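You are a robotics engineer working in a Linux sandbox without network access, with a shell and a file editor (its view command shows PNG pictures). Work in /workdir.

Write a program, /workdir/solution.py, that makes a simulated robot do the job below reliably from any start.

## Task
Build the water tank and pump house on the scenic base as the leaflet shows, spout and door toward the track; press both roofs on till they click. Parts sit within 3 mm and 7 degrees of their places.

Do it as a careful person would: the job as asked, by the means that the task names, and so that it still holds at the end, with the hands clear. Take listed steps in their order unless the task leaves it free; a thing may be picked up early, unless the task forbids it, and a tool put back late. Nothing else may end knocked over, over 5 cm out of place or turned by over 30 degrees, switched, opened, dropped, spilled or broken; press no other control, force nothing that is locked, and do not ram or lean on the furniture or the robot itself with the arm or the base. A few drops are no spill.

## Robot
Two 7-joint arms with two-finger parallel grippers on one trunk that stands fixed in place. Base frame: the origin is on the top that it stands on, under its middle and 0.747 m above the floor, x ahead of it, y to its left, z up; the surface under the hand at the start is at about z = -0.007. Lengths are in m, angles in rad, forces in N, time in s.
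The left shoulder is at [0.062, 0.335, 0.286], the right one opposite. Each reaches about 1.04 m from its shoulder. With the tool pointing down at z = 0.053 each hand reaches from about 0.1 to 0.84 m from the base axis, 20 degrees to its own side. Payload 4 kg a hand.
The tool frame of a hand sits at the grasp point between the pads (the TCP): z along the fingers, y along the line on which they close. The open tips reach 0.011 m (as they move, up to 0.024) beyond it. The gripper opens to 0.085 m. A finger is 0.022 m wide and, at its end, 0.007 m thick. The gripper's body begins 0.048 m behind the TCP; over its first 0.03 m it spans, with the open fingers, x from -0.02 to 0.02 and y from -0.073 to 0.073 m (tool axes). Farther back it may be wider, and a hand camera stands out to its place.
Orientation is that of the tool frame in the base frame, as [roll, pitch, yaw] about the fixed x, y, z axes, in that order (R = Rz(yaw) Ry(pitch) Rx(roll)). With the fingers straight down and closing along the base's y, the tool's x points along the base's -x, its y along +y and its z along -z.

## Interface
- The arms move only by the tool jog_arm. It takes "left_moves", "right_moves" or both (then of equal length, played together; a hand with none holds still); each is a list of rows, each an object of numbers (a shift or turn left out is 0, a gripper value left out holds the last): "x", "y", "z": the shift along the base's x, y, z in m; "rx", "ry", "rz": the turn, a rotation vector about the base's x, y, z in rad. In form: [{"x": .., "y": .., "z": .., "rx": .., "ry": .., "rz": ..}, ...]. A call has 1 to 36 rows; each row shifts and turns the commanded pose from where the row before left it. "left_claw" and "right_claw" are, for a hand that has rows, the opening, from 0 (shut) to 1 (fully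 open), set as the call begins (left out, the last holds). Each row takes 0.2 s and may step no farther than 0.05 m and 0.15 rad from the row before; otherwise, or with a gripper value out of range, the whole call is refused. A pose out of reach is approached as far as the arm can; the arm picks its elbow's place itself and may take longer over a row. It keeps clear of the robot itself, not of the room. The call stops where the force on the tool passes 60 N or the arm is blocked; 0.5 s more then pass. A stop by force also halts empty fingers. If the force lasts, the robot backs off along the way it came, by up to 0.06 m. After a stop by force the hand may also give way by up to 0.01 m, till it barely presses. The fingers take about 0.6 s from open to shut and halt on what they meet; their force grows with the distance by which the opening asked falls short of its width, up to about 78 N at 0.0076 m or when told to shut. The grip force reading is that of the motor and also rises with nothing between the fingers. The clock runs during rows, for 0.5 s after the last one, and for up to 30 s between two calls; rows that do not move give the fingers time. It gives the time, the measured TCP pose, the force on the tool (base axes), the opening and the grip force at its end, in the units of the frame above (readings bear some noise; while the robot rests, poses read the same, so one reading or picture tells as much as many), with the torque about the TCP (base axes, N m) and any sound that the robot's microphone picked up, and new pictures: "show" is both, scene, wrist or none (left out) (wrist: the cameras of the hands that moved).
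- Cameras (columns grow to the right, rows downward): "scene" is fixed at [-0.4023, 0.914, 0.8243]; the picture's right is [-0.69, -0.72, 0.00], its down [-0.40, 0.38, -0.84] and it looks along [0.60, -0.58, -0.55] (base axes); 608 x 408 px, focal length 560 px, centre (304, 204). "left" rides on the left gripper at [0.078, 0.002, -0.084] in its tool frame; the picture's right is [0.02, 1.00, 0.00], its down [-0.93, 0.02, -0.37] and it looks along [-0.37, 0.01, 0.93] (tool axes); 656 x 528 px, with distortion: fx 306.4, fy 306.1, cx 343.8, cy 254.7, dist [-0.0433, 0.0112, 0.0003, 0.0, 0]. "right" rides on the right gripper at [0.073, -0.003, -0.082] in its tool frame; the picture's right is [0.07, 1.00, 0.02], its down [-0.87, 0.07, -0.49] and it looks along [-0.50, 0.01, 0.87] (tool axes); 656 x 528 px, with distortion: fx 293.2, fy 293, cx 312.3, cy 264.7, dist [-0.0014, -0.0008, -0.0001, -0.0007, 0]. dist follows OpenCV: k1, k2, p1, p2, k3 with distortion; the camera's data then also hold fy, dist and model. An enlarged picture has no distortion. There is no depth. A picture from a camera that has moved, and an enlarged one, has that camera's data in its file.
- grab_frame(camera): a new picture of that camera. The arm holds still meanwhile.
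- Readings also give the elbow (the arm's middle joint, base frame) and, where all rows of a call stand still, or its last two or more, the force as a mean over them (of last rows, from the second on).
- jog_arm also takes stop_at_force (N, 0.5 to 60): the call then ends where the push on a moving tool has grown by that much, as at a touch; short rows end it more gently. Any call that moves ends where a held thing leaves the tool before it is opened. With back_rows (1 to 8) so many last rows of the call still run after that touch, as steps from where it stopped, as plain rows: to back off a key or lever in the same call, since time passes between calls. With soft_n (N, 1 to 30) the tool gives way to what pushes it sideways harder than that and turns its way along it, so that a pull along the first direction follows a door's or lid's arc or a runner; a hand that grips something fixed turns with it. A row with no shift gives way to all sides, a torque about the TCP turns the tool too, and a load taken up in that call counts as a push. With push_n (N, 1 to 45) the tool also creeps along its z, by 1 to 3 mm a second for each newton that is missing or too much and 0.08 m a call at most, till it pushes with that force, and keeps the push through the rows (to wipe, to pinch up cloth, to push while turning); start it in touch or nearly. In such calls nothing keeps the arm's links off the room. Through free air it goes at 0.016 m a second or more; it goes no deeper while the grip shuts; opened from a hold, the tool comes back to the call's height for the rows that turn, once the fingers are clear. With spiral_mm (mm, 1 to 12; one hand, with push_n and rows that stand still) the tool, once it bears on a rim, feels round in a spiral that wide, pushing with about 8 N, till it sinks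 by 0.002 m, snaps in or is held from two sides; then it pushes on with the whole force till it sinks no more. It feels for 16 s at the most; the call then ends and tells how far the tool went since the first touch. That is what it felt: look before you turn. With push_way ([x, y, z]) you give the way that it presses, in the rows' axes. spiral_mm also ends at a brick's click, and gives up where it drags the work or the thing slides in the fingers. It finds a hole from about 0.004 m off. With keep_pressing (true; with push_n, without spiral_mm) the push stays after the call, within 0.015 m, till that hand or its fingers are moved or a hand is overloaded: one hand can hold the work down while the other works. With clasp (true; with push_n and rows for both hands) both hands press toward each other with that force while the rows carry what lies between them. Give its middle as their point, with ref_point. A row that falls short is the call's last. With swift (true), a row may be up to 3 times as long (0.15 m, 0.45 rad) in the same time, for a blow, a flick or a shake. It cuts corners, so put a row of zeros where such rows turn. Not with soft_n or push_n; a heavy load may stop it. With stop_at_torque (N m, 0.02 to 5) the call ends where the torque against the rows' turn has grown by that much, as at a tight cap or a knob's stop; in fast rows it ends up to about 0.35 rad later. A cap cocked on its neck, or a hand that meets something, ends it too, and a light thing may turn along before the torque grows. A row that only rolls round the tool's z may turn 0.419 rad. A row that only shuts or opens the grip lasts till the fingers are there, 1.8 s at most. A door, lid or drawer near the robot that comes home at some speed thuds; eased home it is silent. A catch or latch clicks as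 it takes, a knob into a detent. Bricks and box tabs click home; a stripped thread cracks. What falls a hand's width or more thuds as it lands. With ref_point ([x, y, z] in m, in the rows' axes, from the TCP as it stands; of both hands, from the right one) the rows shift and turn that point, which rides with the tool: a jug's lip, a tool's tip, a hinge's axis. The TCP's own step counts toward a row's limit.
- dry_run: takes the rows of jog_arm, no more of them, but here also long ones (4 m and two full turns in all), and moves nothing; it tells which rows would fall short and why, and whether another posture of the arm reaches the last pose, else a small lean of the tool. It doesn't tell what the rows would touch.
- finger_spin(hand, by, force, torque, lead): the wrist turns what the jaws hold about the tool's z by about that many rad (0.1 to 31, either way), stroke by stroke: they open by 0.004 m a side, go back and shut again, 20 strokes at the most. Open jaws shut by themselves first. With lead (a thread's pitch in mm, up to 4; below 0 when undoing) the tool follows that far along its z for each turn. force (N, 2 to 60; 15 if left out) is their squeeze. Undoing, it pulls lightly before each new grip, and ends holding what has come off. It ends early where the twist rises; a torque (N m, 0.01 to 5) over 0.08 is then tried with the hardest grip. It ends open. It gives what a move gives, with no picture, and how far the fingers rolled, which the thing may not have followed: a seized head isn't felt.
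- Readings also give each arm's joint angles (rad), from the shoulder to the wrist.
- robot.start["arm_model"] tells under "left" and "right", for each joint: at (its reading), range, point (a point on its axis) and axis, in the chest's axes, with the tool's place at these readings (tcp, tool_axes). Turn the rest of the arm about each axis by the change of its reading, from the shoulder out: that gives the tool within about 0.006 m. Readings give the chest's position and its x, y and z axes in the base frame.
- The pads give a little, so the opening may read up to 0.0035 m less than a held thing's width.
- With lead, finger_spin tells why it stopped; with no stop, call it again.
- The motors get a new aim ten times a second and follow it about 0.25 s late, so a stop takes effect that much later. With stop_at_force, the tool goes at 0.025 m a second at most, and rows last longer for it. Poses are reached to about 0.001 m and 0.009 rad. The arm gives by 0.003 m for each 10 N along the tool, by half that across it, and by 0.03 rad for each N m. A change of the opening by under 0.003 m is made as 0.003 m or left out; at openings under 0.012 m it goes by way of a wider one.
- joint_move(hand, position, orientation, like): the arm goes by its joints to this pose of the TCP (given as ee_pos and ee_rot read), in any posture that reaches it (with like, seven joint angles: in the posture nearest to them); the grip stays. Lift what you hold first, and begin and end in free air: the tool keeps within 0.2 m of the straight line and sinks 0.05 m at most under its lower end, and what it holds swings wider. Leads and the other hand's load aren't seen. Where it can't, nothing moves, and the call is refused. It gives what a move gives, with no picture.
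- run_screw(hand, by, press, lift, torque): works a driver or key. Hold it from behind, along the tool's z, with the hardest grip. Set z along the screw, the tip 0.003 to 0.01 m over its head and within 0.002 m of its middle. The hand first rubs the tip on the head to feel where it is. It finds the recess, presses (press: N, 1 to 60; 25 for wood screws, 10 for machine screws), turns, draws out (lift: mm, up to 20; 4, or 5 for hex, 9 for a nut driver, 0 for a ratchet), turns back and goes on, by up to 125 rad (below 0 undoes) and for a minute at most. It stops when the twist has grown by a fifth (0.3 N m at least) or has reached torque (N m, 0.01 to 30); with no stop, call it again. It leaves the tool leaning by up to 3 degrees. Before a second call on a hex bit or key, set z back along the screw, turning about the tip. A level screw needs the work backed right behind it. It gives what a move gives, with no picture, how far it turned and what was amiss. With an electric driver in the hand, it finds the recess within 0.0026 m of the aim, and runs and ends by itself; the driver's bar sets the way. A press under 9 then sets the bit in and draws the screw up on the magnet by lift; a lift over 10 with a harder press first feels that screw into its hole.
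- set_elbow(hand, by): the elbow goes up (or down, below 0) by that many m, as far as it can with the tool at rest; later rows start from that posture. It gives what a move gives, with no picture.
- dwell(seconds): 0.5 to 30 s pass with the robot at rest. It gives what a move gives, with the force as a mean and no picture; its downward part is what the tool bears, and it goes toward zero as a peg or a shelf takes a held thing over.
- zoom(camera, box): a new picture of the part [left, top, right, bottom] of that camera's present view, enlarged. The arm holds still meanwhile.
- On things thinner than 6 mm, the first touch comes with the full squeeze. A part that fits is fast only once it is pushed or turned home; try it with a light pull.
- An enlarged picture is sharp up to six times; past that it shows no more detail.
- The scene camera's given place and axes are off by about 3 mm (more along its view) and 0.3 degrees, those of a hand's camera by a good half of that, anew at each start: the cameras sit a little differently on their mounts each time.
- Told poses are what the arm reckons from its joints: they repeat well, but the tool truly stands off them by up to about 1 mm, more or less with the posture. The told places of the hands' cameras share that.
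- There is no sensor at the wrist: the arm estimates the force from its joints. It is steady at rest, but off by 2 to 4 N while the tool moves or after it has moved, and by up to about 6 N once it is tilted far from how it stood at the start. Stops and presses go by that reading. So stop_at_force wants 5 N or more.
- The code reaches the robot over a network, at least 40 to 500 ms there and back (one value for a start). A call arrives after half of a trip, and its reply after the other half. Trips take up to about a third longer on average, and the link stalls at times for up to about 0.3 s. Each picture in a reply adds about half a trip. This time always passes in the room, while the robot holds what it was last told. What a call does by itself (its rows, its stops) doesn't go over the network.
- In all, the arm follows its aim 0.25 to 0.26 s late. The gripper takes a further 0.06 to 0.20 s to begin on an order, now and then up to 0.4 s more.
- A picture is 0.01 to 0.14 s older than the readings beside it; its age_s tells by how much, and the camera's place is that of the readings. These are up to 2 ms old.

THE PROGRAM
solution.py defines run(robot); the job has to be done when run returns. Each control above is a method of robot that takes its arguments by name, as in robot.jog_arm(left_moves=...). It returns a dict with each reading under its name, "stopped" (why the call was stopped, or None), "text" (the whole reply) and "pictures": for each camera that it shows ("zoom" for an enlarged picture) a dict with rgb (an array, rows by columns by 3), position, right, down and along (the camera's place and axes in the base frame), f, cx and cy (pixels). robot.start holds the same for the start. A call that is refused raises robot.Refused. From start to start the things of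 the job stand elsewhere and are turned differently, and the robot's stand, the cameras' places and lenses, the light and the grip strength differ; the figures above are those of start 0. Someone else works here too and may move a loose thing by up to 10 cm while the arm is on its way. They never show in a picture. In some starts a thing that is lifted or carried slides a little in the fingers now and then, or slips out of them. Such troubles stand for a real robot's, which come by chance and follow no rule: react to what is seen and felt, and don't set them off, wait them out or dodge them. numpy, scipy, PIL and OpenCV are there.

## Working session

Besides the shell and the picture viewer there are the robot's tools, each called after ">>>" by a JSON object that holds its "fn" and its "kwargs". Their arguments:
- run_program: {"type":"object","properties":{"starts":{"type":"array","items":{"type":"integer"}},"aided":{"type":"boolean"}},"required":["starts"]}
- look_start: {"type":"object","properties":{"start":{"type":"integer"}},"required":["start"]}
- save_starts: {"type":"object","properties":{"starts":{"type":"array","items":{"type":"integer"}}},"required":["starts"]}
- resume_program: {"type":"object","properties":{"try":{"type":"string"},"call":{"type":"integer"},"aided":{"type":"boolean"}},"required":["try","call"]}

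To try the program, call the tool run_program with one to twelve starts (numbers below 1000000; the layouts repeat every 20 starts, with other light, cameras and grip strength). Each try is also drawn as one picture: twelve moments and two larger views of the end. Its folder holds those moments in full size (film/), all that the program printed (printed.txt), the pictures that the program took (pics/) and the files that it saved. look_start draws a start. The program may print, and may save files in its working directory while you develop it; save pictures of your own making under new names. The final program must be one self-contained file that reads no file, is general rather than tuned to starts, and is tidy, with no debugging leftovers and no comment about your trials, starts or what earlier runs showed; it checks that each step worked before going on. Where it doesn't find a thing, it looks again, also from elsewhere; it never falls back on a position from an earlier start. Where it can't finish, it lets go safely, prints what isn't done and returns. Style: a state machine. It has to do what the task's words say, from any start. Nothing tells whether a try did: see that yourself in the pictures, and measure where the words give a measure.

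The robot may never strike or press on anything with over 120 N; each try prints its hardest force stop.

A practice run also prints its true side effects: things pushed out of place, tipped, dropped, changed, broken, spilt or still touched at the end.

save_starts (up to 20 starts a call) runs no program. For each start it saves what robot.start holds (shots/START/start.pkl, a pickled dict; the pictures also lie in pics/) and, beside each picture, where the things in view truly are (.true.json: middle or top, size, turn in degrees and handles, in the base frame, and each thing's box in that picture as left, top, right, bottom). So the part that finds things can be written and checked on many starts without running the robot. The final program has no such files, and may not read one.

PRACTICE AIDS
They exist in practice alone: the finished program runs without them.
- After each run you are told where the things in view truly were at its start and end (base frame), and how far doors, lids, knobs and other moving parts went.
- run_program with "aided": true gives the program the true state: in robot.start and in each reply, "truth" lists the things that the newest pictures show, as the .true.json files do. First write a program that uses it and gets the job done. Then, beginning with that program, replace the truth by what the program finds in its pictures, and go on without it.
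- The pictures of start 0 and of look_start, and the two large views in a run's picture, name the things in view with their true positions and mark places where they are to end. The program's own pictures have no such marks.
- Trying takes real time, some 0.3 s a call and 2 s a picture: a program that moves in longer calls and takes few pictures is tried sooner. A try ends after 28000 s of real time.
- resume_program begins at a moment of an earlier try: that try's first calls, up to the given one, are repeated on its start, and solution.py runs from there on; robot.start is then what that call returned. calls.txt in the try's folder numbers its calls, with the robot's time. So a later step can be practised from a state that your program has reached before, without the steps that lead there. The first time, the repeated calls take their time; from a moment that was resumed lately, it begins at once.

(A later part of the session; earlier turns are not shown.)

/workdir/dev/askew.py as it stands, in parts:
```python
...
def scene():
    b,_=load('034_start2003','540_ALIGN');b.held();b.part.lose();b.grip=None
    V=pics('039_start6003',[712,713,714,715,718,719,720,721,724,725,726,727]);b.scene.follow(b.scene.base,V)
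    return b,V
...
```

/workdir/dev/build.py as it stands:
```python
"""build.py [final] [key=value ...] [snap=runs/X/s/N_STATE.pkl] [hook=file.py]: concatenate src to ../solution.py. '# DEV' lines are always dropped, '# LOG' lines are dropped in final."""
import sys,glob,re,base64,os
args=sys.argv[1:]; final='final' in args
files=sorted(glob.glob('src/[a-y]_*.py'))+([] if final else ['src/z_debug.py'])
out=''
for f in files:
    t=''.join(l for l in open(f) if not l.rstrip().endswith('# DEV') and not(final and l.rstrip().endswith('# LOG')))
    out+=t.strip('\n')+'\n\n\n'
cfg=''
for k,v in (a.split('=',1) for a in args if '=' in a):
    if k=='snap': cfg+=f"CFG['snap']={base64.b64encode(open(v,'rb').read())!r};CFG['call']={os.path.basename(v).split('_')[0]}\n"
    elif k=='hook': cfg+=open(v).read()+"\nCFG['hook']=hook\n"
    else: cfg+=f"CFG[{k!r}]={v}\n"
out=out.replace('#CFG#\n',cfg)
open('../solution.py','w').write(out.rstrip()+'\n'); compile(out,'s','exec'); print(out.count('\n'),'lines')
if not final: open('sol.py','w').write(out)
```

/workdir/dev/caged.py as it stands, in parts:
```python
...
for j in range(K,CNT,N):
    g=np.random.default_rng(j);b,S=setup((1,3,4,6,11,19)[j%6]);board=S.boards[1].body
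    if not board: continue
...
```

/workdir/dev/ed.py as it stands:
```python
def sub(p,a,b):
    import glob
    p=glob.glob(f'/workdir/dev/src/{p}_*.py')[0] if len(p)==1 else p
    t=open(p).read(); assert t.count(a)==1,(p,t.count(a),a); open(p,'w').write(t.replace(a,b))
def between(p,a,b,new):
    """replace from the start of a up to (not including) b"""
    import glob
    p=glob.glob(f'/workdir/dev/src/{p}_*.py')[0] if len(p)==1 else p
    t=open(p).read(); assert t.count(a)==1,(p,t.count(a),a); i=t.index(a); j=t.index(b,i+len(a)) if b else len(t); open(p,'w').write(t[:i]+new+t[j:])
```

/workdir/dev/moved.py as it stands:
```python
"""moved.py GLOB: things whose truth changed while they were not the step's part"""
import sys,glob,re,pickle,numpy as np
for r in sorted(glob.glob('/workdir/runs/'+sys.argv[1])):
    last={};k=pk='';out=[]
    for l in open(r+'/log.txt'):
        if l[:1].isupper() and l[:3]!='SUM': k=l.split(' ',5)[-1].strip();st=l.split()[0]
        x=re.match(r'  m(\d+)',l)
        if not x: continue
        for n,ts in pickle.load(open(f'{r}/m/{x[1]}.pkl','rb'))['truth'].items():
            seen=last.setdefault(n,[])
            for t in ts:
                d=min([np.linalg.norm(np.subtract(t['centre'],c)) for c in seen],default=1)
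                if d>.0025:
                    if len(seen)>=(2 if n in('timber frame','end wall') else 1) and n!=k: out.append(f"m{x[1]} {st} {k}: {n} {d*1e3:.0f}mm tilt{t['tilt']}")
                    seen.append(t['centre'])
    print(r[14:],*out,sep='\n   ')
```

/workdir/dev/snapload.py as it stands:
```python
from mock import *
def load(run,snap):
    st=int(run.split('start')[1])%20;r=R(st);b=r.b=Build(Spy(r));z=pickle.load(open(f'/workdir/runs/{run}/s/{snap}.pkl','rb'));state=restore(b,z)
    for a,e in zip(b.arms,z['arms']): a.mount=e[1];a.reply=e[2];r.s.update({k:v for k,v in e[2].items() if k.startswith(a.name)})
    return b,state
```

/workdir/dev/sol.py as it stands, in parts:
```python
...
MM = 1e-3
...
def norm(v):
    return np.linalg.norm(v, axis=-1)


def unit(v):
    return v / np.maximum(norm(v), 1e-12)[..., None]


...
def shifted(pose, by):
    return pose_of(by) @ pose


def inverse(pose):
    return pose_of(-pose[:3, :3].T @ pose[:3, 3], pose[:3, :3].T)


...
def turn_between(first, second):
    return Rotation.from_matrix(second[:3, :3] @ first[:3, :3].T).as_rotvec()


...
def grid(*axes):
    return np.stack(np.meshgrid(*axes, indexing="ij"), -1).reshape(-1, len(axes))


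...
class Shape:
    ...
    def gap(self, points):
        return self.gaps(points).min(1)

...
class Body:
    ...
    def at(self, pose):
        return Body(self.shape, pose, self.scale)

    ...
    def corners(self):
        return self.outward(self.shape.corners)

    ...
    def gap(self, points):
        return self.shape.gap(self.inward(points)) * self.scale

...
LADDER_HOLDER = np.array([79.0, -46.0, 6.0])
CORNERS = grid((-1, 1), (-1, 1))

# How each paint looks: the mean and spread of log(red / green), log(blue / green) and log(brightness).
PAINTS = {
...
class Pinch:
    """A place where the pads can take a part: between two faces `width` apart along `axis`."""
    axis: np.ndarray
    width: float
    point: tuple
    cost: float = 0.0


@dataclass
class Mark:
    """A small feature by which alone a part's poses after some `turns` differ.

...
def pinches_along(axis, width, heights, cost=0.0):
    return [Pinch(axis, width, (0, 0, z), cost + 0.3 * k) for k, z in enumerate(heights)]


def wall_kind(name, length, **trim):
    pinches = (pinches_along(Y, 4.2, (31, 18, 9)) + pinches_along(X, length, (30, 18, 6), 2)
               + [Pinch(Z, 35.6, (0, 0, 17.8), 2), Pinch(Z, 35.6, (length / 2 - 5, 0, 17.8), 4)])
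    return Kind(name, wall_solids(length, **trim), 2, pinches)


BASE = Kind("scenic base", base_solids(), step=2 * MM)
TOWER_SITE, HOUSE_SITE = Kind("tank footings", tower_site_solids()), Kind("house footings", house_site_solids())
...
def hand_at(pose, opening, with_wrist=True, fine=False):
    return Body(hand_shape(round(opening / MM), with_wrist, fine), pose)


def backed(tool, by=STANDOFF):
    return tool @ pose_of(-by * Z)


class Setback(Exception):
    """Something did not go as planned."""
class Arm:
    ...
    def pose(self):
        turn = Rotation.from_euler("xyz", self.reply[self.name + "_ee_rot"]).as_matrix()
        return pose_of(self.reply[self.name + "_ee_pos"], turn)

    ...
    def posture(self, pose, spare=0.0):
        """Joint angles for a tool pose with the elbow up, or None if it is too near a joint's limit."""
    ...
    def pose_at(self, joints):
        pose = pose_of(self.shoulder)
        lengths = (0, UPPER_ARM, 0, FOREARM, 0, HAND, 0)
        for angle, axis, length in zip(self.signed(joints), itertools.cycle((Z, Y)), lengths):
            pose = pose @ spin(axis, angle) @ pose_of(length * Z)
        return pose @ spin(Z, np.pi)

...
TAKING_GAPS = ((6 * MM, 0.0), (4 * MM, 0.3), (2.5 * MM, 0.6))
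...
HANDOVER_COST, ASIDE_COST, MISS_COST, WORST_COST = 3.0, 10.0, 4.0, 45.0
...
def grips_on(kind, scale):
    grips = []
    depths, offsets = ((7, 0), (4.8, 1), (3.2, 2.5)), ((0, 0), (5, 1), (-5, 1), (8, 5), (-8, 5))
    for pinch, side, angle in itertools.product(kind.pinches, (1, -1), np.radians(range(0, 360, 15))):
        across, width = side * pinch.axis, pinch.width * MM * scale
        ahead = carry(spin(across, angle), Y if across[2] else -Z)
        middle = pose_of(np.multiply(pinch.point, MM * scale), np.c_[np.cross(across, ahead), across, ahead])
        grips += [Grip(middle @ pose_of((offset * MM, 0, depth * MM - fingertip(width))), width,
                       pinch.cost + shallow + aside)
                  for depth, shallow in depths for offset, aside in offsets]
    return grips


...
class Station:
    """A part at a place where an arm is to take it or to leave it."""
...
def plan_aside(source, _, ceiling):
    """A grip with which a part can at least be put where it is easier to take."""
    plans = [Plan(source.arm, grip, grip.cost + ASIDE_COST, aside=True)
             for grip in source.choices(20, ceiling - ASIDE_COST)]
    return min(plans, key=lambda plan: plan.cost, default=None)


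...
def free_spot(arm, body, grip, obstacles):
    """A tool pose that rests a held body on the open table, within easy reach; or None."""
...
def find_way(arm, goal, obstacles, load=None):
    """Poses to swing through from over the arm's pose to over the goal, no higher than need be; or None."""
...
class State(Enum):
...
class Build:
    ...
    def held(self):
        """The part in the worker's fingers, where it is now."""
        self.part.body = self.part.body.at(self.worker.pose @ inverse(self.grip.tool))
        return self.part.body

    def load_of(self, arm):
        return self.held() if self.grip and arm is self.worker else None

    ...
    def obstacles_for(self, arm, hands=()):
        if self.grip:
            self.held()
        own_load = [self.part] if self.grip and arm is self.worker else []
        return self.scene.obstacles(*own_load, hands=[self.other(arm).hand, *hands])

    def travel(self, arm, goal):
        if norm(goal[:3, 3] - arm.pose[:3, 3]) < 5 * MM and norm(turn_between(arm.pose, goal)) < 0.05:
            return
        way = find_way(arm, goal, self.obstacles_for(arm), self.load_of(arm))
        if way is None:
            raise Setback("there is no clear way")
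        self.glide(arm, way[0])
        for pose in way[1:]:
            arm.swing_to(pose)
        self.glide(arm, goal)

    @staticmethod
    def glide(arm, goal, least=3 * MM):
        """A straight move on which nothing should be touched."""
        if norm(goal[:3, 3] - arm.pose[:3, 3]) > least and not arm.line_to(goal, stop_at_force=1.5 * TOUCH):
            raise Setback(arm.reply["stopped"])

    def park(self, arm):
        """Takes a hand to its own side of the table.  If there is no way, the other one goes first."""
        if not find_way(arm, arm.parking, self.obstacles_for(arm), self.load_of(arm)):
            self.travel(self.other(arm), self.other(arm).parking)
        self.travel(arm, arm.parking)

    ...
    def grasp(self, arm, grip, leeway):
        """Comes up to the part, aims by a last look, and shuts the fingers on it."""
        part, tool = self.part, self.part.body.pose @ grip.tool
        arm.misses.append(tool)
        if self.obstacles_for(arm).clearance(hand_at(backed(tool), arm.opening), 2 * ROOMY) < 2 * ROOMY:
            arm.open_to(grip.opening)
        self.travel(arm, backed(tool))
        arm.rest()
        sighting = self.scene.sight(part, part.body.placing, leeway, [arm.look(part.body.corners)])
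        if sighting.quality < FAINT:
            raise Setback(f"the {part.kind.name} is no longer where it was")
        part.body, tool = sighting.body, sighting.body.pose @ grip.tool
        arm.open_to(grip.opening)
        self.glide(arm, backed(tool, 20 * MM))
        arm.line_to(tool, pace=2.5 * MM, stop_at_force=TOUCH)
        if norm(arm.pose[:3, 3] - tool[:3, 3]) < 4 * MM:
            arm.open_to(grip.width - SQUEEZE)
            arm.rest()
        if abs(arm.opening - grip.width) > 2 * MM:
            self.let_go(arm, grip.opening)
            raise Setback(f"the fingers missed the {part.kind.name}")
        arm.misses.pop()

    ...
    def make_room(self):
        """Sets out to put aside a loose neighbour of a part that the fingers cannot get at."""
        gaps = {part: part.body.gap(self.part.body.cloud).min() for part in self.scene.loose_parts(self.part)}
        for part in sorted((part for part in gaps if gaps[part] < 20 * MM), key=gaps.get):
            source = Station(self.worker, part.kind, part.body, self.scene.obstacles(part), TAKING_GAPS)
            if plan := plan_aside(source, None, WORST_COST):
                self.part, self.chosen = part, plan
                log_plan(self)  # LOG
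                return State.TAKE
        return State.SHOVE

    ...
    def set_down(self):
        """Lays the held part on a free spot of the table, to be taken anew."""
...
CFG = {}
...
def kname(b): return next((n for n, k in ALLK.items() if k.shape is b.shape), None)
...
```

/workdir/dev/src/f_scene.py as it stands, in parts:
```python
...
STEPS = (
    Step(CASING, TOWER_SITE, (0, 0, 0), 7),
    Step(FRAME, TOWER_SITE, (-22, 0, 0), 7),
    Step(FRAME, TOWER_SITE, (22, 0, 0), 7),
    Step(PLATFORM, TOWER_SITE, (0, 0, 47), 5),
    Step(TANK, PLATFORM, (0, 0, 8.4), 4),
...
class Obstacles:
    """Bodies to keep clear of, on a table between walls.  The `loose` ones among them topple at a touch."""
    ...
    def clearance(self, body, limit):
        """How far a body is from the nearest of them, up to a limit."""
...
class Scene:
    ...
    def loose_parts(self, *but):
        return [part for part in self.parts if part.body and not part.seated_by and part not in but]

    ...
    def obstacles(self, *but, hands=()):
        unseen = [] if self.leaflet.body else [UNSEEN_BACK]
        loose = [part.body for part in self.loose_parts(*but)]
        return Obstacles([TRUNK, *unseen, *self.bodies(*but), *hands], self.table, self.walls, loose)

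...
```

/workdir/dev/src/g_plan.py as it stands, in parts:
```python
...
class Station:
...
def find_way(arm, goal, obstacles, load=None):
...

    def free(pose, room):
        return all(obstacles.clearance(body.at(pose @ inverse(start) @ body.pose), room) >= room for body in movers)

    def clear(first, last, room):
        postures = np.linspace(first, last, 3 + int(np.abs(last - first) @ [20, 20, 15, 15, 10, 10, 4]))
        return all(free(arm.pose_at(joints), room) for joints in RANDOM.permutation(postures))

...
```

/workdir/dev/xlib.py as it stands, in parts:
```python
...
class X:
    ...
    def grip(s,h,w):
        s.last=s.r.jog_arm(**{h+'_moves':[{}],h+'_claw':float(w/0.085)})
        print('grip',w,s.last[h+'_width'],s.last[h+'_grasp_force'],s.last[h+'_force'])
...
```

```bash
cd /workdir/dev; cat > /tmp/e.py <<'E'
from ed import *
sub('b','''def wall_kind(name, length, **trim):
    pinches = (pinches_along(Y, 4.2, (31, 18, 9)) + pinches_along(X, length, (30, 18, 6), 2)
               + [Pinch(Z, 35.6, (0, 0, 17.8), 2), Pinch(Z, 35.6, (length / 2 - 5, 0, 17.8), 4)])
''','''def wall_kind(name, length, **trim):
    """A wall that lies flat among the pegs of the racks may offer nothing but two opposite corners."""
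    diagonal = np.array([length, 0, 35.6])
    pinches = (pinches_along(Y, 4.2, (31, 18, 9)) + pinches_along(X, length, (30, 18, 6), 2)
               + [Pinch(Z, 35.6, (0, 0, 17.8), 2), Pinch(Z, 35.6, (length / 2 - 5, 0, 17.8), 4),
                  Pinch(unit(diagonal), norm(diagonal) - 0.5, (0, 0, 17.8), LAST_RESORT)])
''')
sub('b','''CORNERS = grid((-1, 1), (-1, 1))
''','''CORNERS = grid((-1, 1), (-1, 1))
LAST_RESORT = 50.0  # the cost of a hold that only does for laying a part aside
''')
between('h','''        """Sets out to put aside a loose neighbour''','''                self.part, self.chosen = part, plan''','''        """Sets out to put aside a loose neighbour of a part that offers no good grip, or else the part itself."""
        gaps = {part: part.body.gap(self.part.body.cloud).min() for part in self.scene.loose_parts(self.part)}
        for part in [*sorted((part for part in gaps if gaps[part] < 20 * MM), key=gaps.get), self.part]:
            source = Station(self.worker, part.kind, part.body, self.scene.obstacles(part), TAKING_GAPS)
            if plan := plan_aside(source, None, WORST_COST + LAST_RESORT * (part is self.part)):
''')
between('/workdir/dev/caged.py',"    out=[]\n","    print(j","    pl=plan_aside(Station(b.arms[1],k,body,O,TAKING_GAPS),None,95);out=['%.0f'%pl.cost if pl else '--']\n")
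E
./py /tmp/e.py; python build.py; (timeout 500 ./py caged.py 0 2 120 > /tmp/s0.txt 2>&1 &) ; timeout 500 ./py caged.py 1 2 120 > /tmp/s1.txt 2>&1; sleep 40; cat /tmp/s0.txt /tmp/s1.txt | awk '{printf "%s:%s ", $1, $NF}'; echo; cat > /tmp/h.py <<'E'
def hook(b,state):
    if state is State.PREPARE and not hasattr(b,'hooked'):
        b.hooked=True;n=CFG['done'];b.steps=b.steps[n:];S=b.scene
        for s in STEPS[:n]: next(p for p in S.parts if p.kind is s.kind and not p.seated_by).seated_by=s
E
cp /tmp/h.py hook_done.py; python build.py verbose=1 limit=6000 done=10 stop=11 hook=hook_done.py; sed -n 512,522p ../runs/045_start7110/calls.txt | tr '\n' ';'
```

```text
2393 lines
0:67 2:-- 6:18 8:-- 12:67 14:-- 18:67 20:-- 24:67 26:-- 30:20 32:-- 36:71 38:-- 42:67 44:-- 48:67 50:-- 54:24 56:-- 60:67 62:-- 66:20 68:-- 72:67 74:-- 78:67 80:-- 84:67 86:-- 90:27 92:-- 96:23 98:-- 102:67 104:-- 108:67 110:-- 114:25 116:-- 5:65 11:26 17:65 23:18 29:65 35:18 41:29 47:19 53:65 59:19 65:18 71:18 77:65 83:65 89:18 95:25 101:25 107:19 113:19 119:19 
2403 lines
512 1063.4 s dwell;513 1065.6 s jog_arm;514 1068.0 s joint_move;515 1072.8 s jog_arm;516 1073.8 s jog_arm;517 1075.6 s jog_arm;518 1077.0 s jog_arm;519 1079.5 s joint_move;520 1080.6 s dwell;521 1080.7 s zoom;522 1083.5 s joint_move;
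```

```bash
cd /workdir/dev; cat > /tmp/e.py <<'E'
from ed import *
between('h','''        for part in [*sorted((part for part in gaps''','''            if plan := plan_aside(source''','''        neighbours = sorted((part for part in gaps if gaps[part] < 20 * MM), key=gaps.get)
        for part, arm in itertools.product([*neighbours, self.part], (self.worker, self.helper)):
            source = Station(arm, part.kind, part.body, self.scene.obstacles(part), TAKING_GAPS)
''')
sub('/workdir/dev/caged.py',"None,95);","None,95) or plan_aside(Station(b.arms[0],k,body,O,TAKING_GAPS),None,95);")
sub('/workdir/dev/caged.py',"(1,3,4,6,11,19)[j%6]","(4,)[0]")
E
./py /tmp/e.py; python build.py; (timeout 500 ./py caged.py 0 2 40 > /tmp/s0.txt 2>&1 &) ; timeout 500 ./py caged.py 1 2 40 > /tmp/s1.txt 2>&1; sleep 20; cat /tmp/s0.txt /tmp/s1.txt | awk '{printf "%s:%s ", $1, $NF}'; echo; python build.py verbose=1 limit=6000 done=10 stop=11 hook=hook_done.py
```

```text
2394 lines
0:78 2:78 4:-- 6:33 8:78 10:78 12:78 14:78 16:78 18:32 20:-- 22:78 24:78 26:31 28:32 30:78 32:78 34:31 36:78 38:33 1:31 3:78 5:31 7:31 9:78 11:78 13:32 15:78 17:32 19:78 21:78 23:33 25:78 27:78 29:71 31:32 33:31 35:31 37:78 39:78 
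2404 lines
```

>>> {"fn": "resume_program", "kwargs": {"try": "045_start7110", "call": 519, "aided": true}}

```text
start 7110: the program ran to its end; ended at 1493 s after 162 calls; force stops 0; side effects: none; picture: runs/046_start7110/film.png
truly, at the start (base frame, m): scenic base middle [0.323, 0.01, 0.023], turned -90.0 degrees; red pipe casing middle [0.197, 0.44, 0.021], turned 53.0 degrees; timber frame middle [0.253, 0.391, 0.027], turned 90.0 degrees; timber frame middle [0.258, 0.359, 0.027], turned 90.0 degrees; tank platform middle [0.342, 0.429, 0.007], turned 52.0 degrees; water tank middle [0.352, 0.223, 0.025], turned 37.0 degrees; white model ladder middle [0.252, 0.238, 0.049], turned -90.0 degrees; door wall middle [0.218, -0.221, 0.019], turned -179.0 degrees; two-window wall middle [0.255, -0.206, 0.019], turned 82.0 degrees; end wall middle [0.229, -0.295, 0.019], turned 177.0 degrees; end wall middle [0.237, -0.325, 0.019], turned 72.0 degrees; brick chimney middle [0.267, -0.32, 0.013], turned -36.0 degrees; round green roof middle [0.329, -0.202, 0.017], turned 56.0 degrees; grey gabled roof middle [0.314, 0.328, 0.015], turned 20.0 degrees; water stop leaflet middle [0.532, 0.057, 0.13], turned -89.0 degrees; water tank parts board middle [0.294, 0.31, 0.004], turned -90.0 degrees
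truly, at the end (base frame, m): scenic base middle [0.324, 0.01, 0.023], turned -90.0 degrees; red pipe casing middle [0.337, 0.067, 0.039], turned 0.0 degrees; timber frame middle [0.337, 0.047, 0.04], turned -90.0 degrees; timber frame middle [0.337, 0.087, 0.04], turned 90.0 degrees; tank platform middle [0.336, 0.067, 0.065], turned -90.0 degrees; water tank middle [0.328, 0.068, 0.089], turned -90.0 degrees; white model ladder middle [0.337, 0.032, 0.062], turned -89.0 degrees; door wall middle [0.325, -0.057, 0.032], turned 90.0 degrees; two-window wall middle [0.359, -0.056, 0.032], turned 90.0 degrees; end wall middle [0.342, -0.034, 0.032], turned 180.0 degrees; end wall middle [0.228, -0.317, 0.005], turned 41.0 degrees; brick chimney middle [0.444, -0.256, 0.008], turned -25.0 degrees; round green roof middle [0.336, 0.068, 0.119], turned 84.0 degrees; grey gabled roof middle [0.315, 0.328, 0.015], turned 20.0 degrees; water tank parts board middle [0.294, 0.31, 0.004], turned -90.0 degrees; pump house parts board middle [0.269, -0.266, 0.007], turned -93.0 degrees
take: the fingers missed the end wall
take: the fingers missed the end wall
set_down: there is no clear way
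set_down: there is no clear way
set_down: there is no clear way
set_down: there is no clear way
set_down: there is no clear way
set_down: there is no clear way
set_down: there is no clear way
set_down: there is no clear way
set_down: there is no clear way
Not done: end wall, gabled roof, chimney
real 478 s, cpu 167 s, 54 pictures, 369 MB
```

```bash
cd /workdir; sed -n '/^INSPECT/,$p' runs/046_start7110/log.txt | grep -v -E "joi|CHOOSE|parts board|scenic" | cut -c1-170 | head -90
```

```text
INSPECT call 85 t=1220 real=196 end wall
  m25 sight end wall g36 p43+2 q=0.77  err [ 0.1  0.1 -0.1] yaw -0.2 tilt 89/90
  identify end wall [('e', 0.79)]
PLAN call 93 t=1272 real=230 end wall
MAKE_ROOM call 93 t=1272 real=247 end wall
  # r c68.0 w47+12 z22 o5 t118 ASIDE
TAKE call 93 t=1272 real=250 end wall
  m27 sight end wall g1 p46+1 q=0.63 0.63 0.63 0.63 moved [ 0.3 -0.3 -0.2] [ 0.1  0.3 -0.1] err [ 0.4 -0.3 -0.3] yaw -0.3 tilt 90/90
    97 jog r  right_claw=0.66 -> [ 226.9 -269.9   53.9] F[-1.7 -2.7 -1.8] w56.4 g0   
    98 jog r [ -0.8 -18.2 -18.2] stop_at_force=12.00 -> [ 226.1 -288.4   35.4] F[-2.2 -1.7 -1.4] w56.4 g0   
    99 jog r [ -1.  -13.9 -13.7] stop_at_force=8.00 -> [ 225.4 -299.6   24.3] F[-1.8 -1.6  0.2] w56.4 g0  in row 8 (right hand): the force on the tool changed by as much 
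    100 jog r  right_claw=0.46 -> [ 224.8 -300.4   26.5] F[-1.9 -1.9  4.4] w39.2 g0   
    102 jog r  right_claw=0.66 -> [ 224.9 -300.3   26.4] F[-1.6 -1.6 -1.2] w56.4 g0   
    103 jog r [ 2.4 32.  31.5]  -> [ 227.8 -266.8   56.3] F[-2.8 -2.5 -1.7] w56.4 g0   
RECOVER call 103 t=1310 real=274 end wall
    105 jog r [  0.    0.  143.9]  -> [ 227.2 -267.3  199.8] F[-2.3 -1.7 -3. ] w56.4 g0   
INSPECT call 105 t=1315 real=278 end wall
    106 jog r  right_claw=1.00 -> [ 227.2 -267.4  199.7] F[-2.3 -1.9 -2.9] w85.2 g0   
  m28 sight end wall g36 p47+2 q=0.76  err [-0.3 -0.2  0. ] yaw 0.3 tilt 89/90
  identify end wall [('e', 0.79)]
PLAN call 113 t=1323 real=286 end wall
MAKE_ROOM call 113 t=1323 real=303 end wall
  # r c71.7 w47+12 z22 o5 t118 ASIDE
TAKE call 113 t=1323 real=306 end wall
  m30 sight end wall g1 p50+1 q=0.64 0.64 0.64 moved [ 0.3 -0.4 -0.1] [0.1 0.3 0. ] err [-0.  -0.7 -0. ] yaw 0.3 tilt 90/90
    117 jog r  right_claw=0.66 -> [ 225.9 -274.4   54. ] F[-1.8 -1.1 -1.8] w56.4 g0   
    118 jog r [  0.3 -18.  -18. ] stop_at_force=12.00 -> [ 226.4 -292.2   35.7] F[-2.5 -1.2 -0.5] w56.4 g0   
    119 jog r [ -0.3 -14.4 -13.7] stop_at_force=8.00 -> [ 225.6 -305.6   24.7] F[-3.2 -1.  -0.5] w56.4 g0  in row 8 (right hand): the force on the tool changed by as much
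    120 jog r  right_claw=0.46 -> [ 225.6 -305.8   26.3] F[-3.4  0.1  7.5] w40.0 g2   
    122 jog r  right_claw=0.66 -> [ 225.6 -305.7   26.4] F[-2.8 -0.7 -0.6] w56.4 g0   
    123 jog r [ 0.2 32.1 31.5]  -> [ 226.1 -273.2   55.1] F[-2.6 -1.4 -2.1] w56.4 g0   
RECOVER call 123 t=1362 real=331 end wall
    125 jog r [  0.    0.  145.2]  -> [ 226.1 -273.2  199.7] F[-2.7 -2.  -1.8] w56.4 g0   
INSPECT call 125 t=1367 real=335 end wall
    126 jog r  right_claw=1.00 -> [ 226.1 -273.5  199.8] F[-3.  -1.8 -1.6] w85.2 g0   
  m31 sight end wall g36 p51+2 q=0.75 0.74  err [-0.7 -0.6 -0.4] yaw -0.1 tilt 90/90
  identify end wall [('e', 0.79), ('e', 0.79), ('e', 0.78)]
PLAN call 133 t=1374 real=344 end wall
  # l c34.0 w36+5 z18 o20 t90 ASIDE
TAKE call 133 t=1374 real=368 end wall
  m33 sight end wall g1 p54+1 q=0.73 0.73 0.73 0.41 moved [ 0.6  0.9 -0.4] [-0.   0.2 -0.1] err [-0.   0.3 -0.7] yaw -0.2 tilt 90/90
    139 jog l  left_claw=0.45 -> [ 213.3 -329.9   68.5] F[ 0.3 -0.4  0.3] w38.8 g0   
    140 jog l [  0.9   1.  -25.4] stop_at_force=12.00 -> [ 213.7 -328.9   42.9] F[0.6 0.4 0. ] w38.8 g0   
    141 jog l [  0.6   0.  -19.8] stop_at_force=8.00 -> [ 214.8 -329.    25.1] F[1.2 1.4 3.1] w38.8 g0   
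    142 jog l  left_claw=0.33 -> [ 214.8 -329.5   26. ] F[1.1 2.9 5.3] w32.8 g30   
    144 jog l [ 0.  0. 40.] stop_at_force=12.00 -> [ 214.8 -328.6   63.4] F[0.2 0.2 0.9] w32.8 g30   
SET_DOWN call 144 t=1427 real=404 end wall
RECOVER call 144 t=1427 real=405 end wall
    146 jog l [  0.    0.  137.9]  -> [ 215.1 -328.5  201.5] F[ 0.7  0.3 -1.4] w32.8 g30   
SET_DOWN call 146 t=1434 real=412 end wall
RECOVER call 146 t=1434 real=414 end wall
SET_DOWN call 147 t=1434 real=416 end wall
RECOVER call 147 t=1434 real=417 end wall
SET_DOWN call 148 t=1434 real=420 end wall
RECOVER call 148 t=1434 real=421 end wall
SET_DOWN call 149 t=1434 real=423 end wall
RECOVER call 149 t=1434 real=425 end wall
SET_DOWN call 150 t=1434 real=427 end wall
RECOVER call 150 t=1434 real=429 end wall
SET_DOWN call 151 t=1434 real=431 end wall
RECOVER call 151 t=1434 real=433 end wall
SET_DOWN call 152 t=1434 real=435 end wall
RECOVER call 152 t=1434 real=436 end wall
SET_DOWN call 153 t=1434 real=439 end wall
RECOVER call 153 t=1434 real=440 end wall
FINISH call 154 t=1434 real=442 end wall
    155 jog l [  0.   0. -50.] stop_at_force=8.00 -> [ 215.1 -328.9  150.7] F[0.2 0.8 0.1] w32.8 g30   
    156 jog l [  0.   0. -50.] stop_at_force=8.00 -> [ 214.8 -329.1   99.2] F[ 0.8  0.5 -0.1] w32.8 g30   
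    157 jog l [  0.   0. -50.] stop_at_force=8.00 -> [ 215.  -328.9   48.4] F[-0.1 -0.3 -0.7] w32.8 g30   
    158 jog l [  0.    0.  -37.4] stop_at_force=8.00 -> [ 214.9 -329.2   25.8] F[ 0.9 -0.4 -0.3] w32.8 g30  in row 20 (left hand): the force on the tool changed by as muc
    159 jog l  left_claw=0.45 -> [ 214.9 -329.2   25.5] F[ 1.  -0.2 -0.8] w38.0 g0   
    160 jog l [-0.   0.1 45. ]  -> [ 214.6 -328.8   70.7] F[ 0.4  0.6 -0.5] w38.0 g0   
```

```bash
cd /workdir/dev; python build.py; cat > /tmp/t.py <<'E'
from snapload import *
b,state=load('046_start7110','146_SET_DOWN');S=b.scene;L,Rr=b.arms
print('R',Rr.pose[:3,3]*1e3,'L',L.pose[:3,3]*1e3,L.joints*100,L.posture(L.pose))
print('park way',bool(find_way(Rr,Rr.parking,b.obstacles_for(Rr))))
O=b.obstacles_for(L)
print([(kname(o),round(Obstacles([o]).clearance(hand_at(L.pose,L.opening),.05)*1e3)) for o in O.bodies if Obstacles([o]).clearance(hand_at(L.pose,L.opening),.05)<.05])
tool=free_spot(L,b.resting,b.grip,O);goal=shifted(tool,25*MM*Z);print(goal[:3,3]*1e3,L.posture(goal)*100)
print(find_way(L,goal,O,b.held()) is not None)
for z in np.arange(.05,.4,.05):
    p=shifted(L.pose,Z*(z-L.pose[2,3]));q=shifted(goal,Z*(z-goal[2,3]));print(round(z,2),L.posture(p) is not None,L.posture(q) is not None,round(O.clearance(hand_at(p,L.opening),.05)*1e3),round(O.clearance(hand_at(q,L.opening),.05)*1e3))
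q=shifted(goal,Z*(.2-goal[2,3]))
for j in np.linspace(L.joints,L.posture(q),12):
    p=L.pose_at(j);print(p[:3,3]*1e3,[(kname(o),round(c*1e3)) for o in O.bodies if (c:=Obstacles([o]).clearance(hand_at(p,L.opening),.02))<.02])
E
./py /tmp/t.py
```

```text
2394 lines
R [ 360.3 -360.4  280.4] L [ 215.1 -328.5  201.5] [132.5 103.7  -5.9  50.3   5.2 160.  105.9] [1.3 1.  0.  0.5 0.  1.6 1.1]
park way True
[(None, 11), (None, 14)]
[501.6 370.   43. ] [ -9.   68.2   0.  186.2   0.1  59.4 250.2]
False
0.05 True True 11 27
0.1 True True 11 27
0.15 True True 10 28
0.2 True True 11 40
0.25 False True 14 50
0.3 False True 19 50
0.35 False True 25 50
[ 216.4 -328.8  200.3] [(None, 11), (None, 13)]
[ 294.9 -291.9  204.1] [(None, -8)]
[ 365.9 -244.   207.1] [(None, -17)]
[ 427.7 -186.7  209.4] []
[ 478.9 -121.7  210.9] []
[518.5 -51.1 211.7] [('leaflet', 0)]
[545.8  23.1 211.7] [('leaflet', -18)]
[560.4  98.6 210.9] [('leaflet', -16)]
[562.6 173.1 209.4] [('leaflet', -12)]
[552.9 244.5 207. ] [('leaflet', -16)]
[532.1 310.7 203.9] [('leaflet', -16)]
[501.6 370.  200. ] []
```

```bash
cd /workdir/dev; grep -n "slant\|arm.parking" src/*.py | cut -c1-160; cat > /tmp/e.py <<'E'
from ed import *
sub('b','''    """A place where the pads can take a part: between two faces `width` apart along `axis`."""
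    axis: np.ndarray
    width: float
    point: tuple
    cost: float = 0.0
''','''    """A place where the pads can take a part: between two faces `width` apart along `axis`.

    About that axis the fingers may slant by an angle whose sine is `slant`.
    """
    axis: np.ndarray
    width: float
    point: tuple
    cost: float = 0.0
    slant: float = 1.0
''')
sub('b',"(0, 0, 17.8), LAST_RESORT)","(0, 0, 17.8), LAST_RESORT, slant=0.3)")
sub('g',"for depth, shallow in depths for offset, aside in offsets]","for depth, shallow in depths for offset, aside in offsets if abs(np.sin(angle)) <= pinch.slant]")
between('h','''    def travel(self, arm, goal):''','''        self.glide(arm, way[0])''','''    def travel(self, arm, goal):
        """Takes a hand to a pose, by way of its parking place if need be."""
        if norm(goal[:3, 3] - arm.pose[:3, 3]) < 5 * MM and norm(turn_between(arm.pose, goal)) < 0.05:
            return
        way = self.way_to(arm, goal)
        if not way and goal is not arm.parking:
            self.travel(arm, arm.parking)
            way = self.way_to(arm, goal)
        if not way:
            raise Setback("there is no clear way")
''')
sub('h','''    def travel(self''','''    def way_to(self, arm, goal):
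        return find_way(arm, goal, self.obstacles_for(arm), self.load_of(arm))

    def travel(self''')
sub('h',"if not find_way(arm, arm.parking, self.obstacles_for(arm), self.load_of(arm)):","if not self.way_to(arm, arm.parking):")
E
./py /tmp/e.py; python build.py; cat > /tmp/t.py <<'E'
from snapload import *
for snap in('144_SET_DOWN','146_SET_DOWN'):
    b,state=load('046_start7110',snap);S=b.scene;L,Rr=b.arms
    w=b.way_to(L,L.parking);print(w and [p[:3,3]*1e3 for p in w])
    print(b.set_down(),L.pose[:3,3]*1e3)
E
./py /tmp/t.py; sed -i 's/(4,)\[0\]/(4,4,11,1)[j%4]/' caged.py; (timeout 400 ./py caged.py 0 2 48 > /tmp/s0.txt 2>&1 &) ; timeout 400 ./py caged.py 1 2 48 > /tmp/s1.txt 2>&1; sleep 20; cat /tmp/s0.txt /tmp/s1.txt | awk '{printf "%s:%s ", $1, $NF}'; echo
```

```text
src/h_build.py:131:        if not find_way(arm, arm.parking, self.obstacles_for(arm), self.load_of(arm)):
src/h_build.py:133:        self.travel(arm, arm.parking)
2405 lines
[array([ 214.8, -328.6,   63.4]), array([ 214.8, -248.6,   63.4]), array([360., 400., 280.])]
State.CHOOSE [479.5 366.5  56. ]
[array([ 215.1, -328.5,  201.5]), array([ 215.1, -248.5,  201.5]), array([360., 400., 280.])]
State.CHOOSE [480.2 376.5  56. ]
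0:78 4:-- 8:78 12:78 16:78 20:-- 24:78 28:32 32:78 36:78 40:78 44:78 1:31 3:18 5:31 7:71 9:78 11:67 13:32 15:70 17:32 19:67 21:78 23:23 25:78 27:67 29:78 31:67 33:31 35:22 37:78 39:24 41:31 43:67 45:33 47:25 
```

```bash
cd /workdir/dev; python build.py verbose=1 limit=6000 done=10 stop=11 hook=hook_done.py
```

```text
2415 lines
```

>>> {"fn": "resume_program", "kwargs": {"try": "045_start7110", "call": 519, "aided": true}}

```text
start 7110: the program ran to its end; ended at 1522 s after 158 calls; force stops 0; side effects: none; picture: runs/047_start7110/film.png
truly, at the start (base frame, m): scenic base middle [0.323, 0.01, 0.023], turned -90.0 degrees; red pipe casing middle [0.197, 0.44, 0.021], turned 53.0 degrees; timber frame middle [0.253, 0.391, 0.027], turned 90.0 degrees; timber frame middle [0.258, 0.359, 0.027], turned 90.0 degrees; tank platform middle [0.342, 0.429, 0.007], turned 52.0 degrees; water tank middle [0.352, 0.223, 0.025], turned 37.0 degrees; white model ladder middle [0.252, 0.238, 0.049], turned -90.0 degrees; door wall middle [0.218, -0.221, 0.019], turned -179.0 degrees; two-window wall middle [0.255, -0.206, 0.019], turned 82.0 degrees; end wall middle [0.229, -0.295, 0.019], turned 177.0 degrees; end wall middle [0.237, -0.325, 0.019], turned 72.0 degrees; brick chimney middle [0.267, -0.32, 0.013], turned -36.0 degrees; round green roof middle [0.329, -0.202, 0.017], turned 56.0 degrees; grey gabled roof middle [0.314, 0.328, 0.015], turned 20.0 degrees; water stop leaflet middle [0.532, 0.057, 0.13], turned -89.0 degrees; water tank parts board middle [0.294, 0.31, 0.004], turned -90.0 degrees
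truly, at the end (base frame, m): scenic base middle [0.324, 0.01, 0.023], turned -90.0 degrees; red pipe casing middle [0.337, 0.067, 0.039], turned 0.0 degrees; timber frame middle [0.337, 0.047, 0.04], turned -90.0 degrees; timber frame middle [0.337, 0.087, 0.04], turned 90.0 degrees; tank platform middle [0.336, 0.067, 0.065], turned -90.0 degrees; water tank middle [0.328, 0.068, 0.089], turned -90.0 degrees; white model ladder middle [0.337, 0.032, 0.062], turned -89.0 degrees; door wall middle [0.325, -0.057, 0.032], turned 90.0 degrees; two-window wall middle [0.359, -0.056, 0.032], turned 90.0 degrees; end wall middle [0.342, -0.034, 0.032], turned 180.0 degrees; end wall middle [0.228, -0.309, 0.005], turned 45.0 degrees; brick chimney middle [0.444, -0.256, 0.008], turned -25.0 degrees; round green roof middle [0.336, 0.068, 0.119], turned 84.0 degrees; grey gabled roof middle [0.315, 0.328, 0.015], turned 20.0 degrees; pump house parts board middle [0.264, -0.262, 0.007], turned -94.0 degrees
take: the fingers missed the end wall
take: there is no clear way
take: there is no clear way
take: the fingers missed the end wall
viewpoint: there is no clear way
viewpoint: there is no clear way
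viewpoint: there is no clear way
viewpoint: there is no clear way
viewpoint: there is no clear way
viewpoint: there is no clear way
viewpoint: there is no clear way
viewpoint: there is no clear way
viewpoint: there is no clear way
viewpoint: there is no clear way
survey: there is no free viewpoint
viewpoint: there is no clear way
viewpoint: there is no clear way
viewpoint: there is no clear way
viewpoint: there is no clear way
viewpoint: there is no clear way
viewpoint: there is no clear way
viewpoint: there is no clear way
viewpoint: there is no clear way
viewpoint: there is no clear way
viewpoint: there is no clear way
survey: there is no free viewpoint
viewpoint: there is no clear way
viewpoint: there is no clear way
viewpoint: there is no clear way
viewpoint: there is no clear way
viewpoint: there is no clear way
viewpoint: there is no clear way
viewpoint: there is no clear way
viewpoint: there is no clear way
viewpoint: there is no clear way
viewpoint: there is no clear way
survey: there is no free viewpoint
viewpoint: there is no clear way
viewpoint: there is no clear way
viewpoint: there is no clear way
viewpoint: there is no clear way
viewpoint: there is no clear way
viewpoint: there is no clear way
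viewpoint: there is no clear way
viewpoint: there is no clear way
viewpoint: there is no clear way
viewpoint: there is no clear way
survey: there is no free viewpoint
viewpoint: there is no clear way
viewpoint: there is no clear way
viewpoint: there is no clear way
viewpoint: there is no clear way
viewpoint: there is no clear way
viewpoint: there is no clear way
viewpoint: there is no clear way
viewpoint: there is no clear way
viewpoint: there is no clear way
viewpoint: there is no clear way
survey: there is no free viewpoint
viewpoint: there is no clear way
viewpoint: there is no clear way
viewpoint: there is no clear way
viewpoint: there is no clear way
viewpoint: there is no clear way
viewpoint: there is no clear way
viewpoint: there is no clear way
viewpoint: there is no clear way
viewpoint: there is no clear way
viewpoint: there is no clear way
survey: there is no free viewpoint
parking: there is no clear way
Not done: end wall, gabled roof, chimney
real 548 s, cpu 212 s, 56 pictures, 359 MB
```

```bash
cd /workdir; sed -n '/^INSPECT/,$p' runs/047_start7110/log.txt | grep -v -E "CHOOSE|parts board|scenic|identify" | cut -c1-170 | head -80
```

```text
INSPECT call 85 t=1226 real=216 end wall
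    86 joi l   -> [360.2 399.7 280.2] F[ 0.4  0.1 -0.8] w85.2 g0   
    87 joi r   -> [ 266.8 -273.   144.6] F[ 0.2 -3.  -0.2] w85.2 g0   
    90 joi r   -> [ 241.5 -335.7  153.5] F[-0.9  0.8 -1.3] w85.2 g0   
  m23 sight end wall g36 p43+2 q=0.77 0.76  err [0.1 0.1 0.3] yaw -0.2 tilt 90/90
PLAN call 93 t=1276 real=252 end wall
MAKE_ROOM call 93 t=1276 real=272 end wall
  # l c70.9 w47+12 z18 o3 t90 ASIDE
TAKE call 93 t=1276 real=281 end wall
    94 joi r   -> [ 360.2 -359.8  280.2] F[-1.6  0.1 -1.8] w85.2 g0   
    95 joi l   -> [ 224.9 -231.6  114.3] F[ 0.7 -0.3  1.5] w85.2 g0   
    96 joi l   -> [ 224.6 -311.9  114.2] F[ 0.9  0.5 -0.2] w85.2 g0   
    97 jog l [ -0.    0.3 -44.7] stop_at_force=12.00 -> [ 224.7 -311.2   69.6] F[0.9 0.6 1.5] w85.2 g0   
  m25 sight end wall g1 p46+1 q=0.76 0.76 0.40 moved [-0.  -0.2  0.6] [ 0.2 -0.1 -0. ] err [ 0.1 -0.2  1. ] yaw -0.3 tilt 90/90
    100 jog l  left_claw=0.65 -> [ 224.4 -310.7   70.1] F[1.2 0.6 0.4] w56.4 g0   
    101 jog l [ -0.1  -1.4 -24.9] stop_at_force=12.00 -> [ 224.7 -312.1   44.7] F[ 0.6 -0.1  0.5] w56.4 g0   
    102 jog l [ -0.5  -0.  -19.5] stop_at_force=8.00 -> [ 223.6 -312.7   25.9] F[0.  0.1 0.6] w56.4 g0   
    103 jog l  left_claw=0.45 -> [ 223.4 -313.7   28.2] F[-0.5  0.5  4. ] w38.4 g0   
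    105 jog l  left_claw=0.65 -> [ 223.8 -312.8   25.9] F[-0.3  0.9 -0.7] w56.4 g0   
    106 jog l [-0.   0.2 45. ]  -> [ 223.8 -312.5   71.2] F[ 0.8 -0.2 -1.2] w56.4 g0   
RECOVER call 106 t=1332 real=319 end wall
    108 jog l [  0.    0.  129.3]  -> [ 223.8 -312.   199.8] F[ 0.4  1.2 -0.9] w56.4 g0   
INSPECT call 108 t=1338 real=323 end wall
    109 joi l   -> [ 223.4 -231.6  200.3] F[0.1 0.1 0.3] w56.4 g0   
    110 joi l   -> [360.2 400.1 280.2] F[ 1.7 -0.5  0.7] w56.4 g0   
    111 joi r   -> [ 233.4 -283.1  153.7] F[-0.8 -1.  -1.4] w85.2 g0   
    114 joi r   -> [ 252.2 -321.   153.9] F[-0.5 -0.4  0.3] w85.2 g0   
  m26 sight end wall g36 p47+2 q=0.75 0.69 0.68  err [-0.3  0.1  0.4] yaw -0.4 tilt 90/90
PLAN call 117 t=1356 real=341 end wall
  # l c32.2 w32+5 z39 o3 t90 HANDOVER
TAKE call 117 t=1356 real=361 end wall
    118 joi r   -> [ 360.5 -359.8  279.6] F[-2.1 -0.9 -1.5] w85.2 g0   
    119 jog l  left_claw=0.41 -> [360.4 400.  280. ] F[ 1.8 -0.4  0.1] w34.4 g0   
RECOVER call 119 t=1383 real=378 end wall
INSPECT call 120 t=1383 real=380 end wall
    121 joi r   -> [ 258.3 -322.8  153.1] F[0.6 0.7 0.9] w85.2 g0   
    124 joi r   -> [ 243.4 -280.9  153.2] F[-1.3 -1.4 -0.9] w85.2 g0   
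  m28 sight end wall g36 p50+2 q=0.77 0.77  err [-0.6  0.1  0.1] yaw -0.2 tilt 90/90
PLAN call 127 t=1394 real=390 end wall
  # l c34.4 w32+5 z39 o3 t90 HANDOVER
TAKE call 127 t=1394 real=410 end wall
    128 joi r   -> [ 360.  -359.8  280.5] F[-1.4 -0.1 -0.4] w85.2 g0   
    129 jog l  left_claw=0.41 -> [360.4 400.1 280. ] F[ 2.  -0.4  0.1] w34.4 g0   
RECOVER call 129 t=1422 real=429 end wall
INSPECT call 130 t=1422 real=430 end wall
    131 joi r   -> [ 241.6 -282.5  153. ] F[-2.4 -0.7  1. ] w85.2 g0   
    134 joi r   -> [ 257.7 -323.7  153. ] F[-1.1 -0.3  0.2] w85.2 g0   
  m30 sight end wall g36 p53+2 q=0.76 0.76 0.72  err [-0.6  0.1  0. ] yaw -0.3 tilt 90/90
PLAN call 137 t=1435 real=442 end wall
  # l c34.4 w36+5 z18 o20 t90 ASIDE
TAKE call 137 t=1435 real=470 end wall
    138 joi r   -> [ 360.  -360.6  280. ] F[-2.1 -0.6 -1.1] w85.2 g0   
    139 joi l   -> [ 245.1 -218.8   70.4] F[-0.5  1.3 -0.6] w34.4 g0   
    140 joi l   -> [ 244.5 -298.9   69.9] F[ 0.5  0.6 -0.3] w34.4 g0   
  m32 sight end wall g1 p56+1 q=0.76 0.76 0.76 0.43 moved [-0.1  0.2  0.9] [ 0.3 -0.2 -0. ] err [-0.7  0.3  0.9] yaw -0.3 tilt 90/90
    143 jog l  left_claw=0.44 -> [ 244.8 -298.9   70.3] F[0.9 0.7 0.1] w38.4 g0   
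    144 jog l [ -0.3  -0.2 -23.9] stop_at_force=12.00 -> [ 244.6 -298.8   46.2] F[ 1.3  0.2 -0.5] w38.4 g0   
    145 jog l [ -0.2  -0.3 -19.8] stop_at_force=8.00 -> [ 244.7 -299.3   26.2] F[-0.3  1.   0.3] w38.4 g0   
    146 jog l  left_claw=0.33 -> [ 244.8 -299.9   29.4] F[-1.   1.8  3.2] w26.0 g1   
    148 jog l  left_claw=0.44 -> [ 244.7 -299.3   27.6] F[-0.4  1.8  1.8] w38.0 g1   
    149 jog l [ 0.4  0.1 45. ]  -> [ 245.6 -299.8   71.8] F[ 0.9  0.2 -0.8] w38.0 g0   
RECOVER call 149 t=1490 real=508 end wall
    151 jog l [  0.   0. 132.]  -> [ 245.3 -298.8  204.9] F[ 0.2  0.9 -0.5] w38.0 g0   
SURVEY call 151 t=1496 real=511 end wall
    152 jog l  left_claw=1.00 -> [ 245.5 -299.1  204.3] F[ 0.1  0.7 -0.4] w85.2 g0   
RECOVER call 152 t=1497 real=515 end wall
SURVEY call 153 t=1497 real=518 end wall
RECOVER call 153 t=1497 real=521 end wall
SURVEY call 154 t=1497 real=524 end wall
RECOVER call 154 t=1497 real=527 end wall
SURVEY call 155 t=1497 real=530 end wall
RECOVER call 155 t=1497 real=533 end wall
SURVEY call 156 t=1497 real=536 end wall
RECOVER call 156 t=1497 real=539 end wall
SURVEY call 157 t=1497 real=542 end wall
RECOVER call 157 t=1497 real=545 end wall
FINISH call 158 t=1497 real=547 end wall
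```

```bash
cd /workdir/dev; ./py moved.py '0[23][02456]_start[129]*' 2>&1 | grep -B1 -E "^   " | grep -v "^--" | cut -c1-90 | head -70; cat > /tmp/t.py <<'E'
from snapload import *
b,state=load('047_start7110','153_SURVEY');S=b.scene;L,Rr=b.arms
O=b.obstacles_for(L);print(L.joints*100,L.pose[:3,0])
def rep(p,o): return [(i,round(c*1e3)) for i,x in enumerate(O.bodies) if (c:=Obstacles([x]).clearance(hand_at(p,o),.02))<.02]
for d in ((0,0),(0,.02),(0,.04),(0,.08),(0,.16),(.04,.08),(-.02,.08)):
    p=shifted(L.pose,(*d,0));print(d,L.posture(p) is not None,rep(p,.085),rep(p,.038))
E
./py /tmp/t.py
```

```text
020_start200
   m41 SURVEY pipe casing: tank platform 3mm tilt0
   m140 CHECK round roof: tank platform 4mm tilt0
   m140 CHECK round roof: water tank 4mm tilt0
020_start900231
   m144 CHECK round roof: water tank 3mm tilt0
024_start11
   m10 PLUMB ladder: timber frame 4mm tilt1
   m10 PLUMB ladder: timber frame 5mm tilt0
   m10 PLUMB ladder: tank platform 10mm tilt0
   m10 PLUMB ladder: water tank 10mm tilt0
   m10 PLUMB ladder: round roof 10mm tilt0
025_start1004
   m153 CARRY two-window wall: chimney 52mm tilt0
030_start1008
   m2 INSPECT end wall: chimney 181mm tilt0
032_start1000
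   m104 SURVEY water tank: round roof 6mm tilt0
   m231 CHECK gabled roof: water tank 3mm tilt0
032_start1016
   m176 CHECK end wall: tank platform 3mm tilt0
   m176 CHECK end wall: water tank 3mm tilt0
032_start1032
   m106 HAND_OVER tank platform: water tank 5mm tilt0
034_start2003
   m192 CHECK gabled roof: end wall 3mm tilt0
034_start2008
   m81 CARRY tank platform: timber frame 3mm tilt8
034_start2012
   m151 SURVEY door wall: chimney 9mm tilt88
[127.1  94.9  -2.6  67.5   1.4 151.5 115.4] [-0.8 -0.6  0. ]
(0, 0) True [(15, 5)] [(15, 4)]
(0, 0.02) True [(15, 18)] [(15, 18)]
(0, 0.04) True [] []
(0, 0.08) True [] []
(0, 0.16) True [] []
(0.04, 0.08) True [] []
(-0.02, 0.08) True [] []
```

```bash
cd /workdir/dev; cat > /tmp/e.py <<'E'
from ed import *
between('g','''    def free(pose, room):''','''    def clear(first''','''    def clearance(pose, limit):
        return min(obstacles.clearance(body.at(pose @ inverse(start) @ body.pose), limit) for body in movers)

    lacking = 7 * MM - clearance(start, 7 * MM)

    def free(pose, room):
        """A hand that begins in a tight spot has to gain the lacking room as it leaves."""
        return clearance(pose, room) >= room - lacking * max(0, 1 - norm((pose - start)[:3, 3]) / (30 * MM))

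''')
sub('h','''        part.body, tool = sighting.body, sighting.body.pose @ grip.tool
''','''        part.body, tool = sighting.body, sighting.body.pose @ grip.tool
        if np.ptp(part.body.corners[:, 2]) < 7 * MM and not self.grip:
            tool = backed(tool, -1.8 * MM)
''')
sub('h','''        """Comes up to the part, aims by a last look, and shuts the fingers on it."""
''','''        """Comes up to the part, aims by a last look, and shuts the fingers on it.

        Beside a part that lies flat, the tips bear on the ground, or they would ride over it.
        """
''')
E
./py /tmp/e.py; python build.py; cat > /tmp/t.py <<'E'
from snapload import *
b,state=load('047_start7110','153_SURVEY');S=b.scene;L,Rr=b.arms
w=b.way_to(L,L.parking);print(w and [p[:3,3]*1e3 for p in w])
E
./py /tmp/t.py; grep -n "ceiling = min" -A2 src/g_plan.py
```

```text
2416 lines
[array([ 245.5, -299.1,  204.4]), array([ 245.5, -219.1,  204.4]), array([360., 400., 280.])]
269:    ceiling = min(next((level for level in np.arange(pose[2, 3], 0.42, 0.015)
270-                        if not free(raised(pose, level + 0.015), 2 * MM)), 0.42) for pose in (start, goal))
271-    places = RANDOM.uniform((0.3, 0.15, 0.2), (0.5, 0.45, 0.36), (12, 3)) * [1, arm.side, 1]
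```

```bash
cd /workdir/dev; python build.py verbose=1 limit=6000 done=10 stop=11 setbacks=6 hook=hook_done.py
```

```text
2427 lines
```

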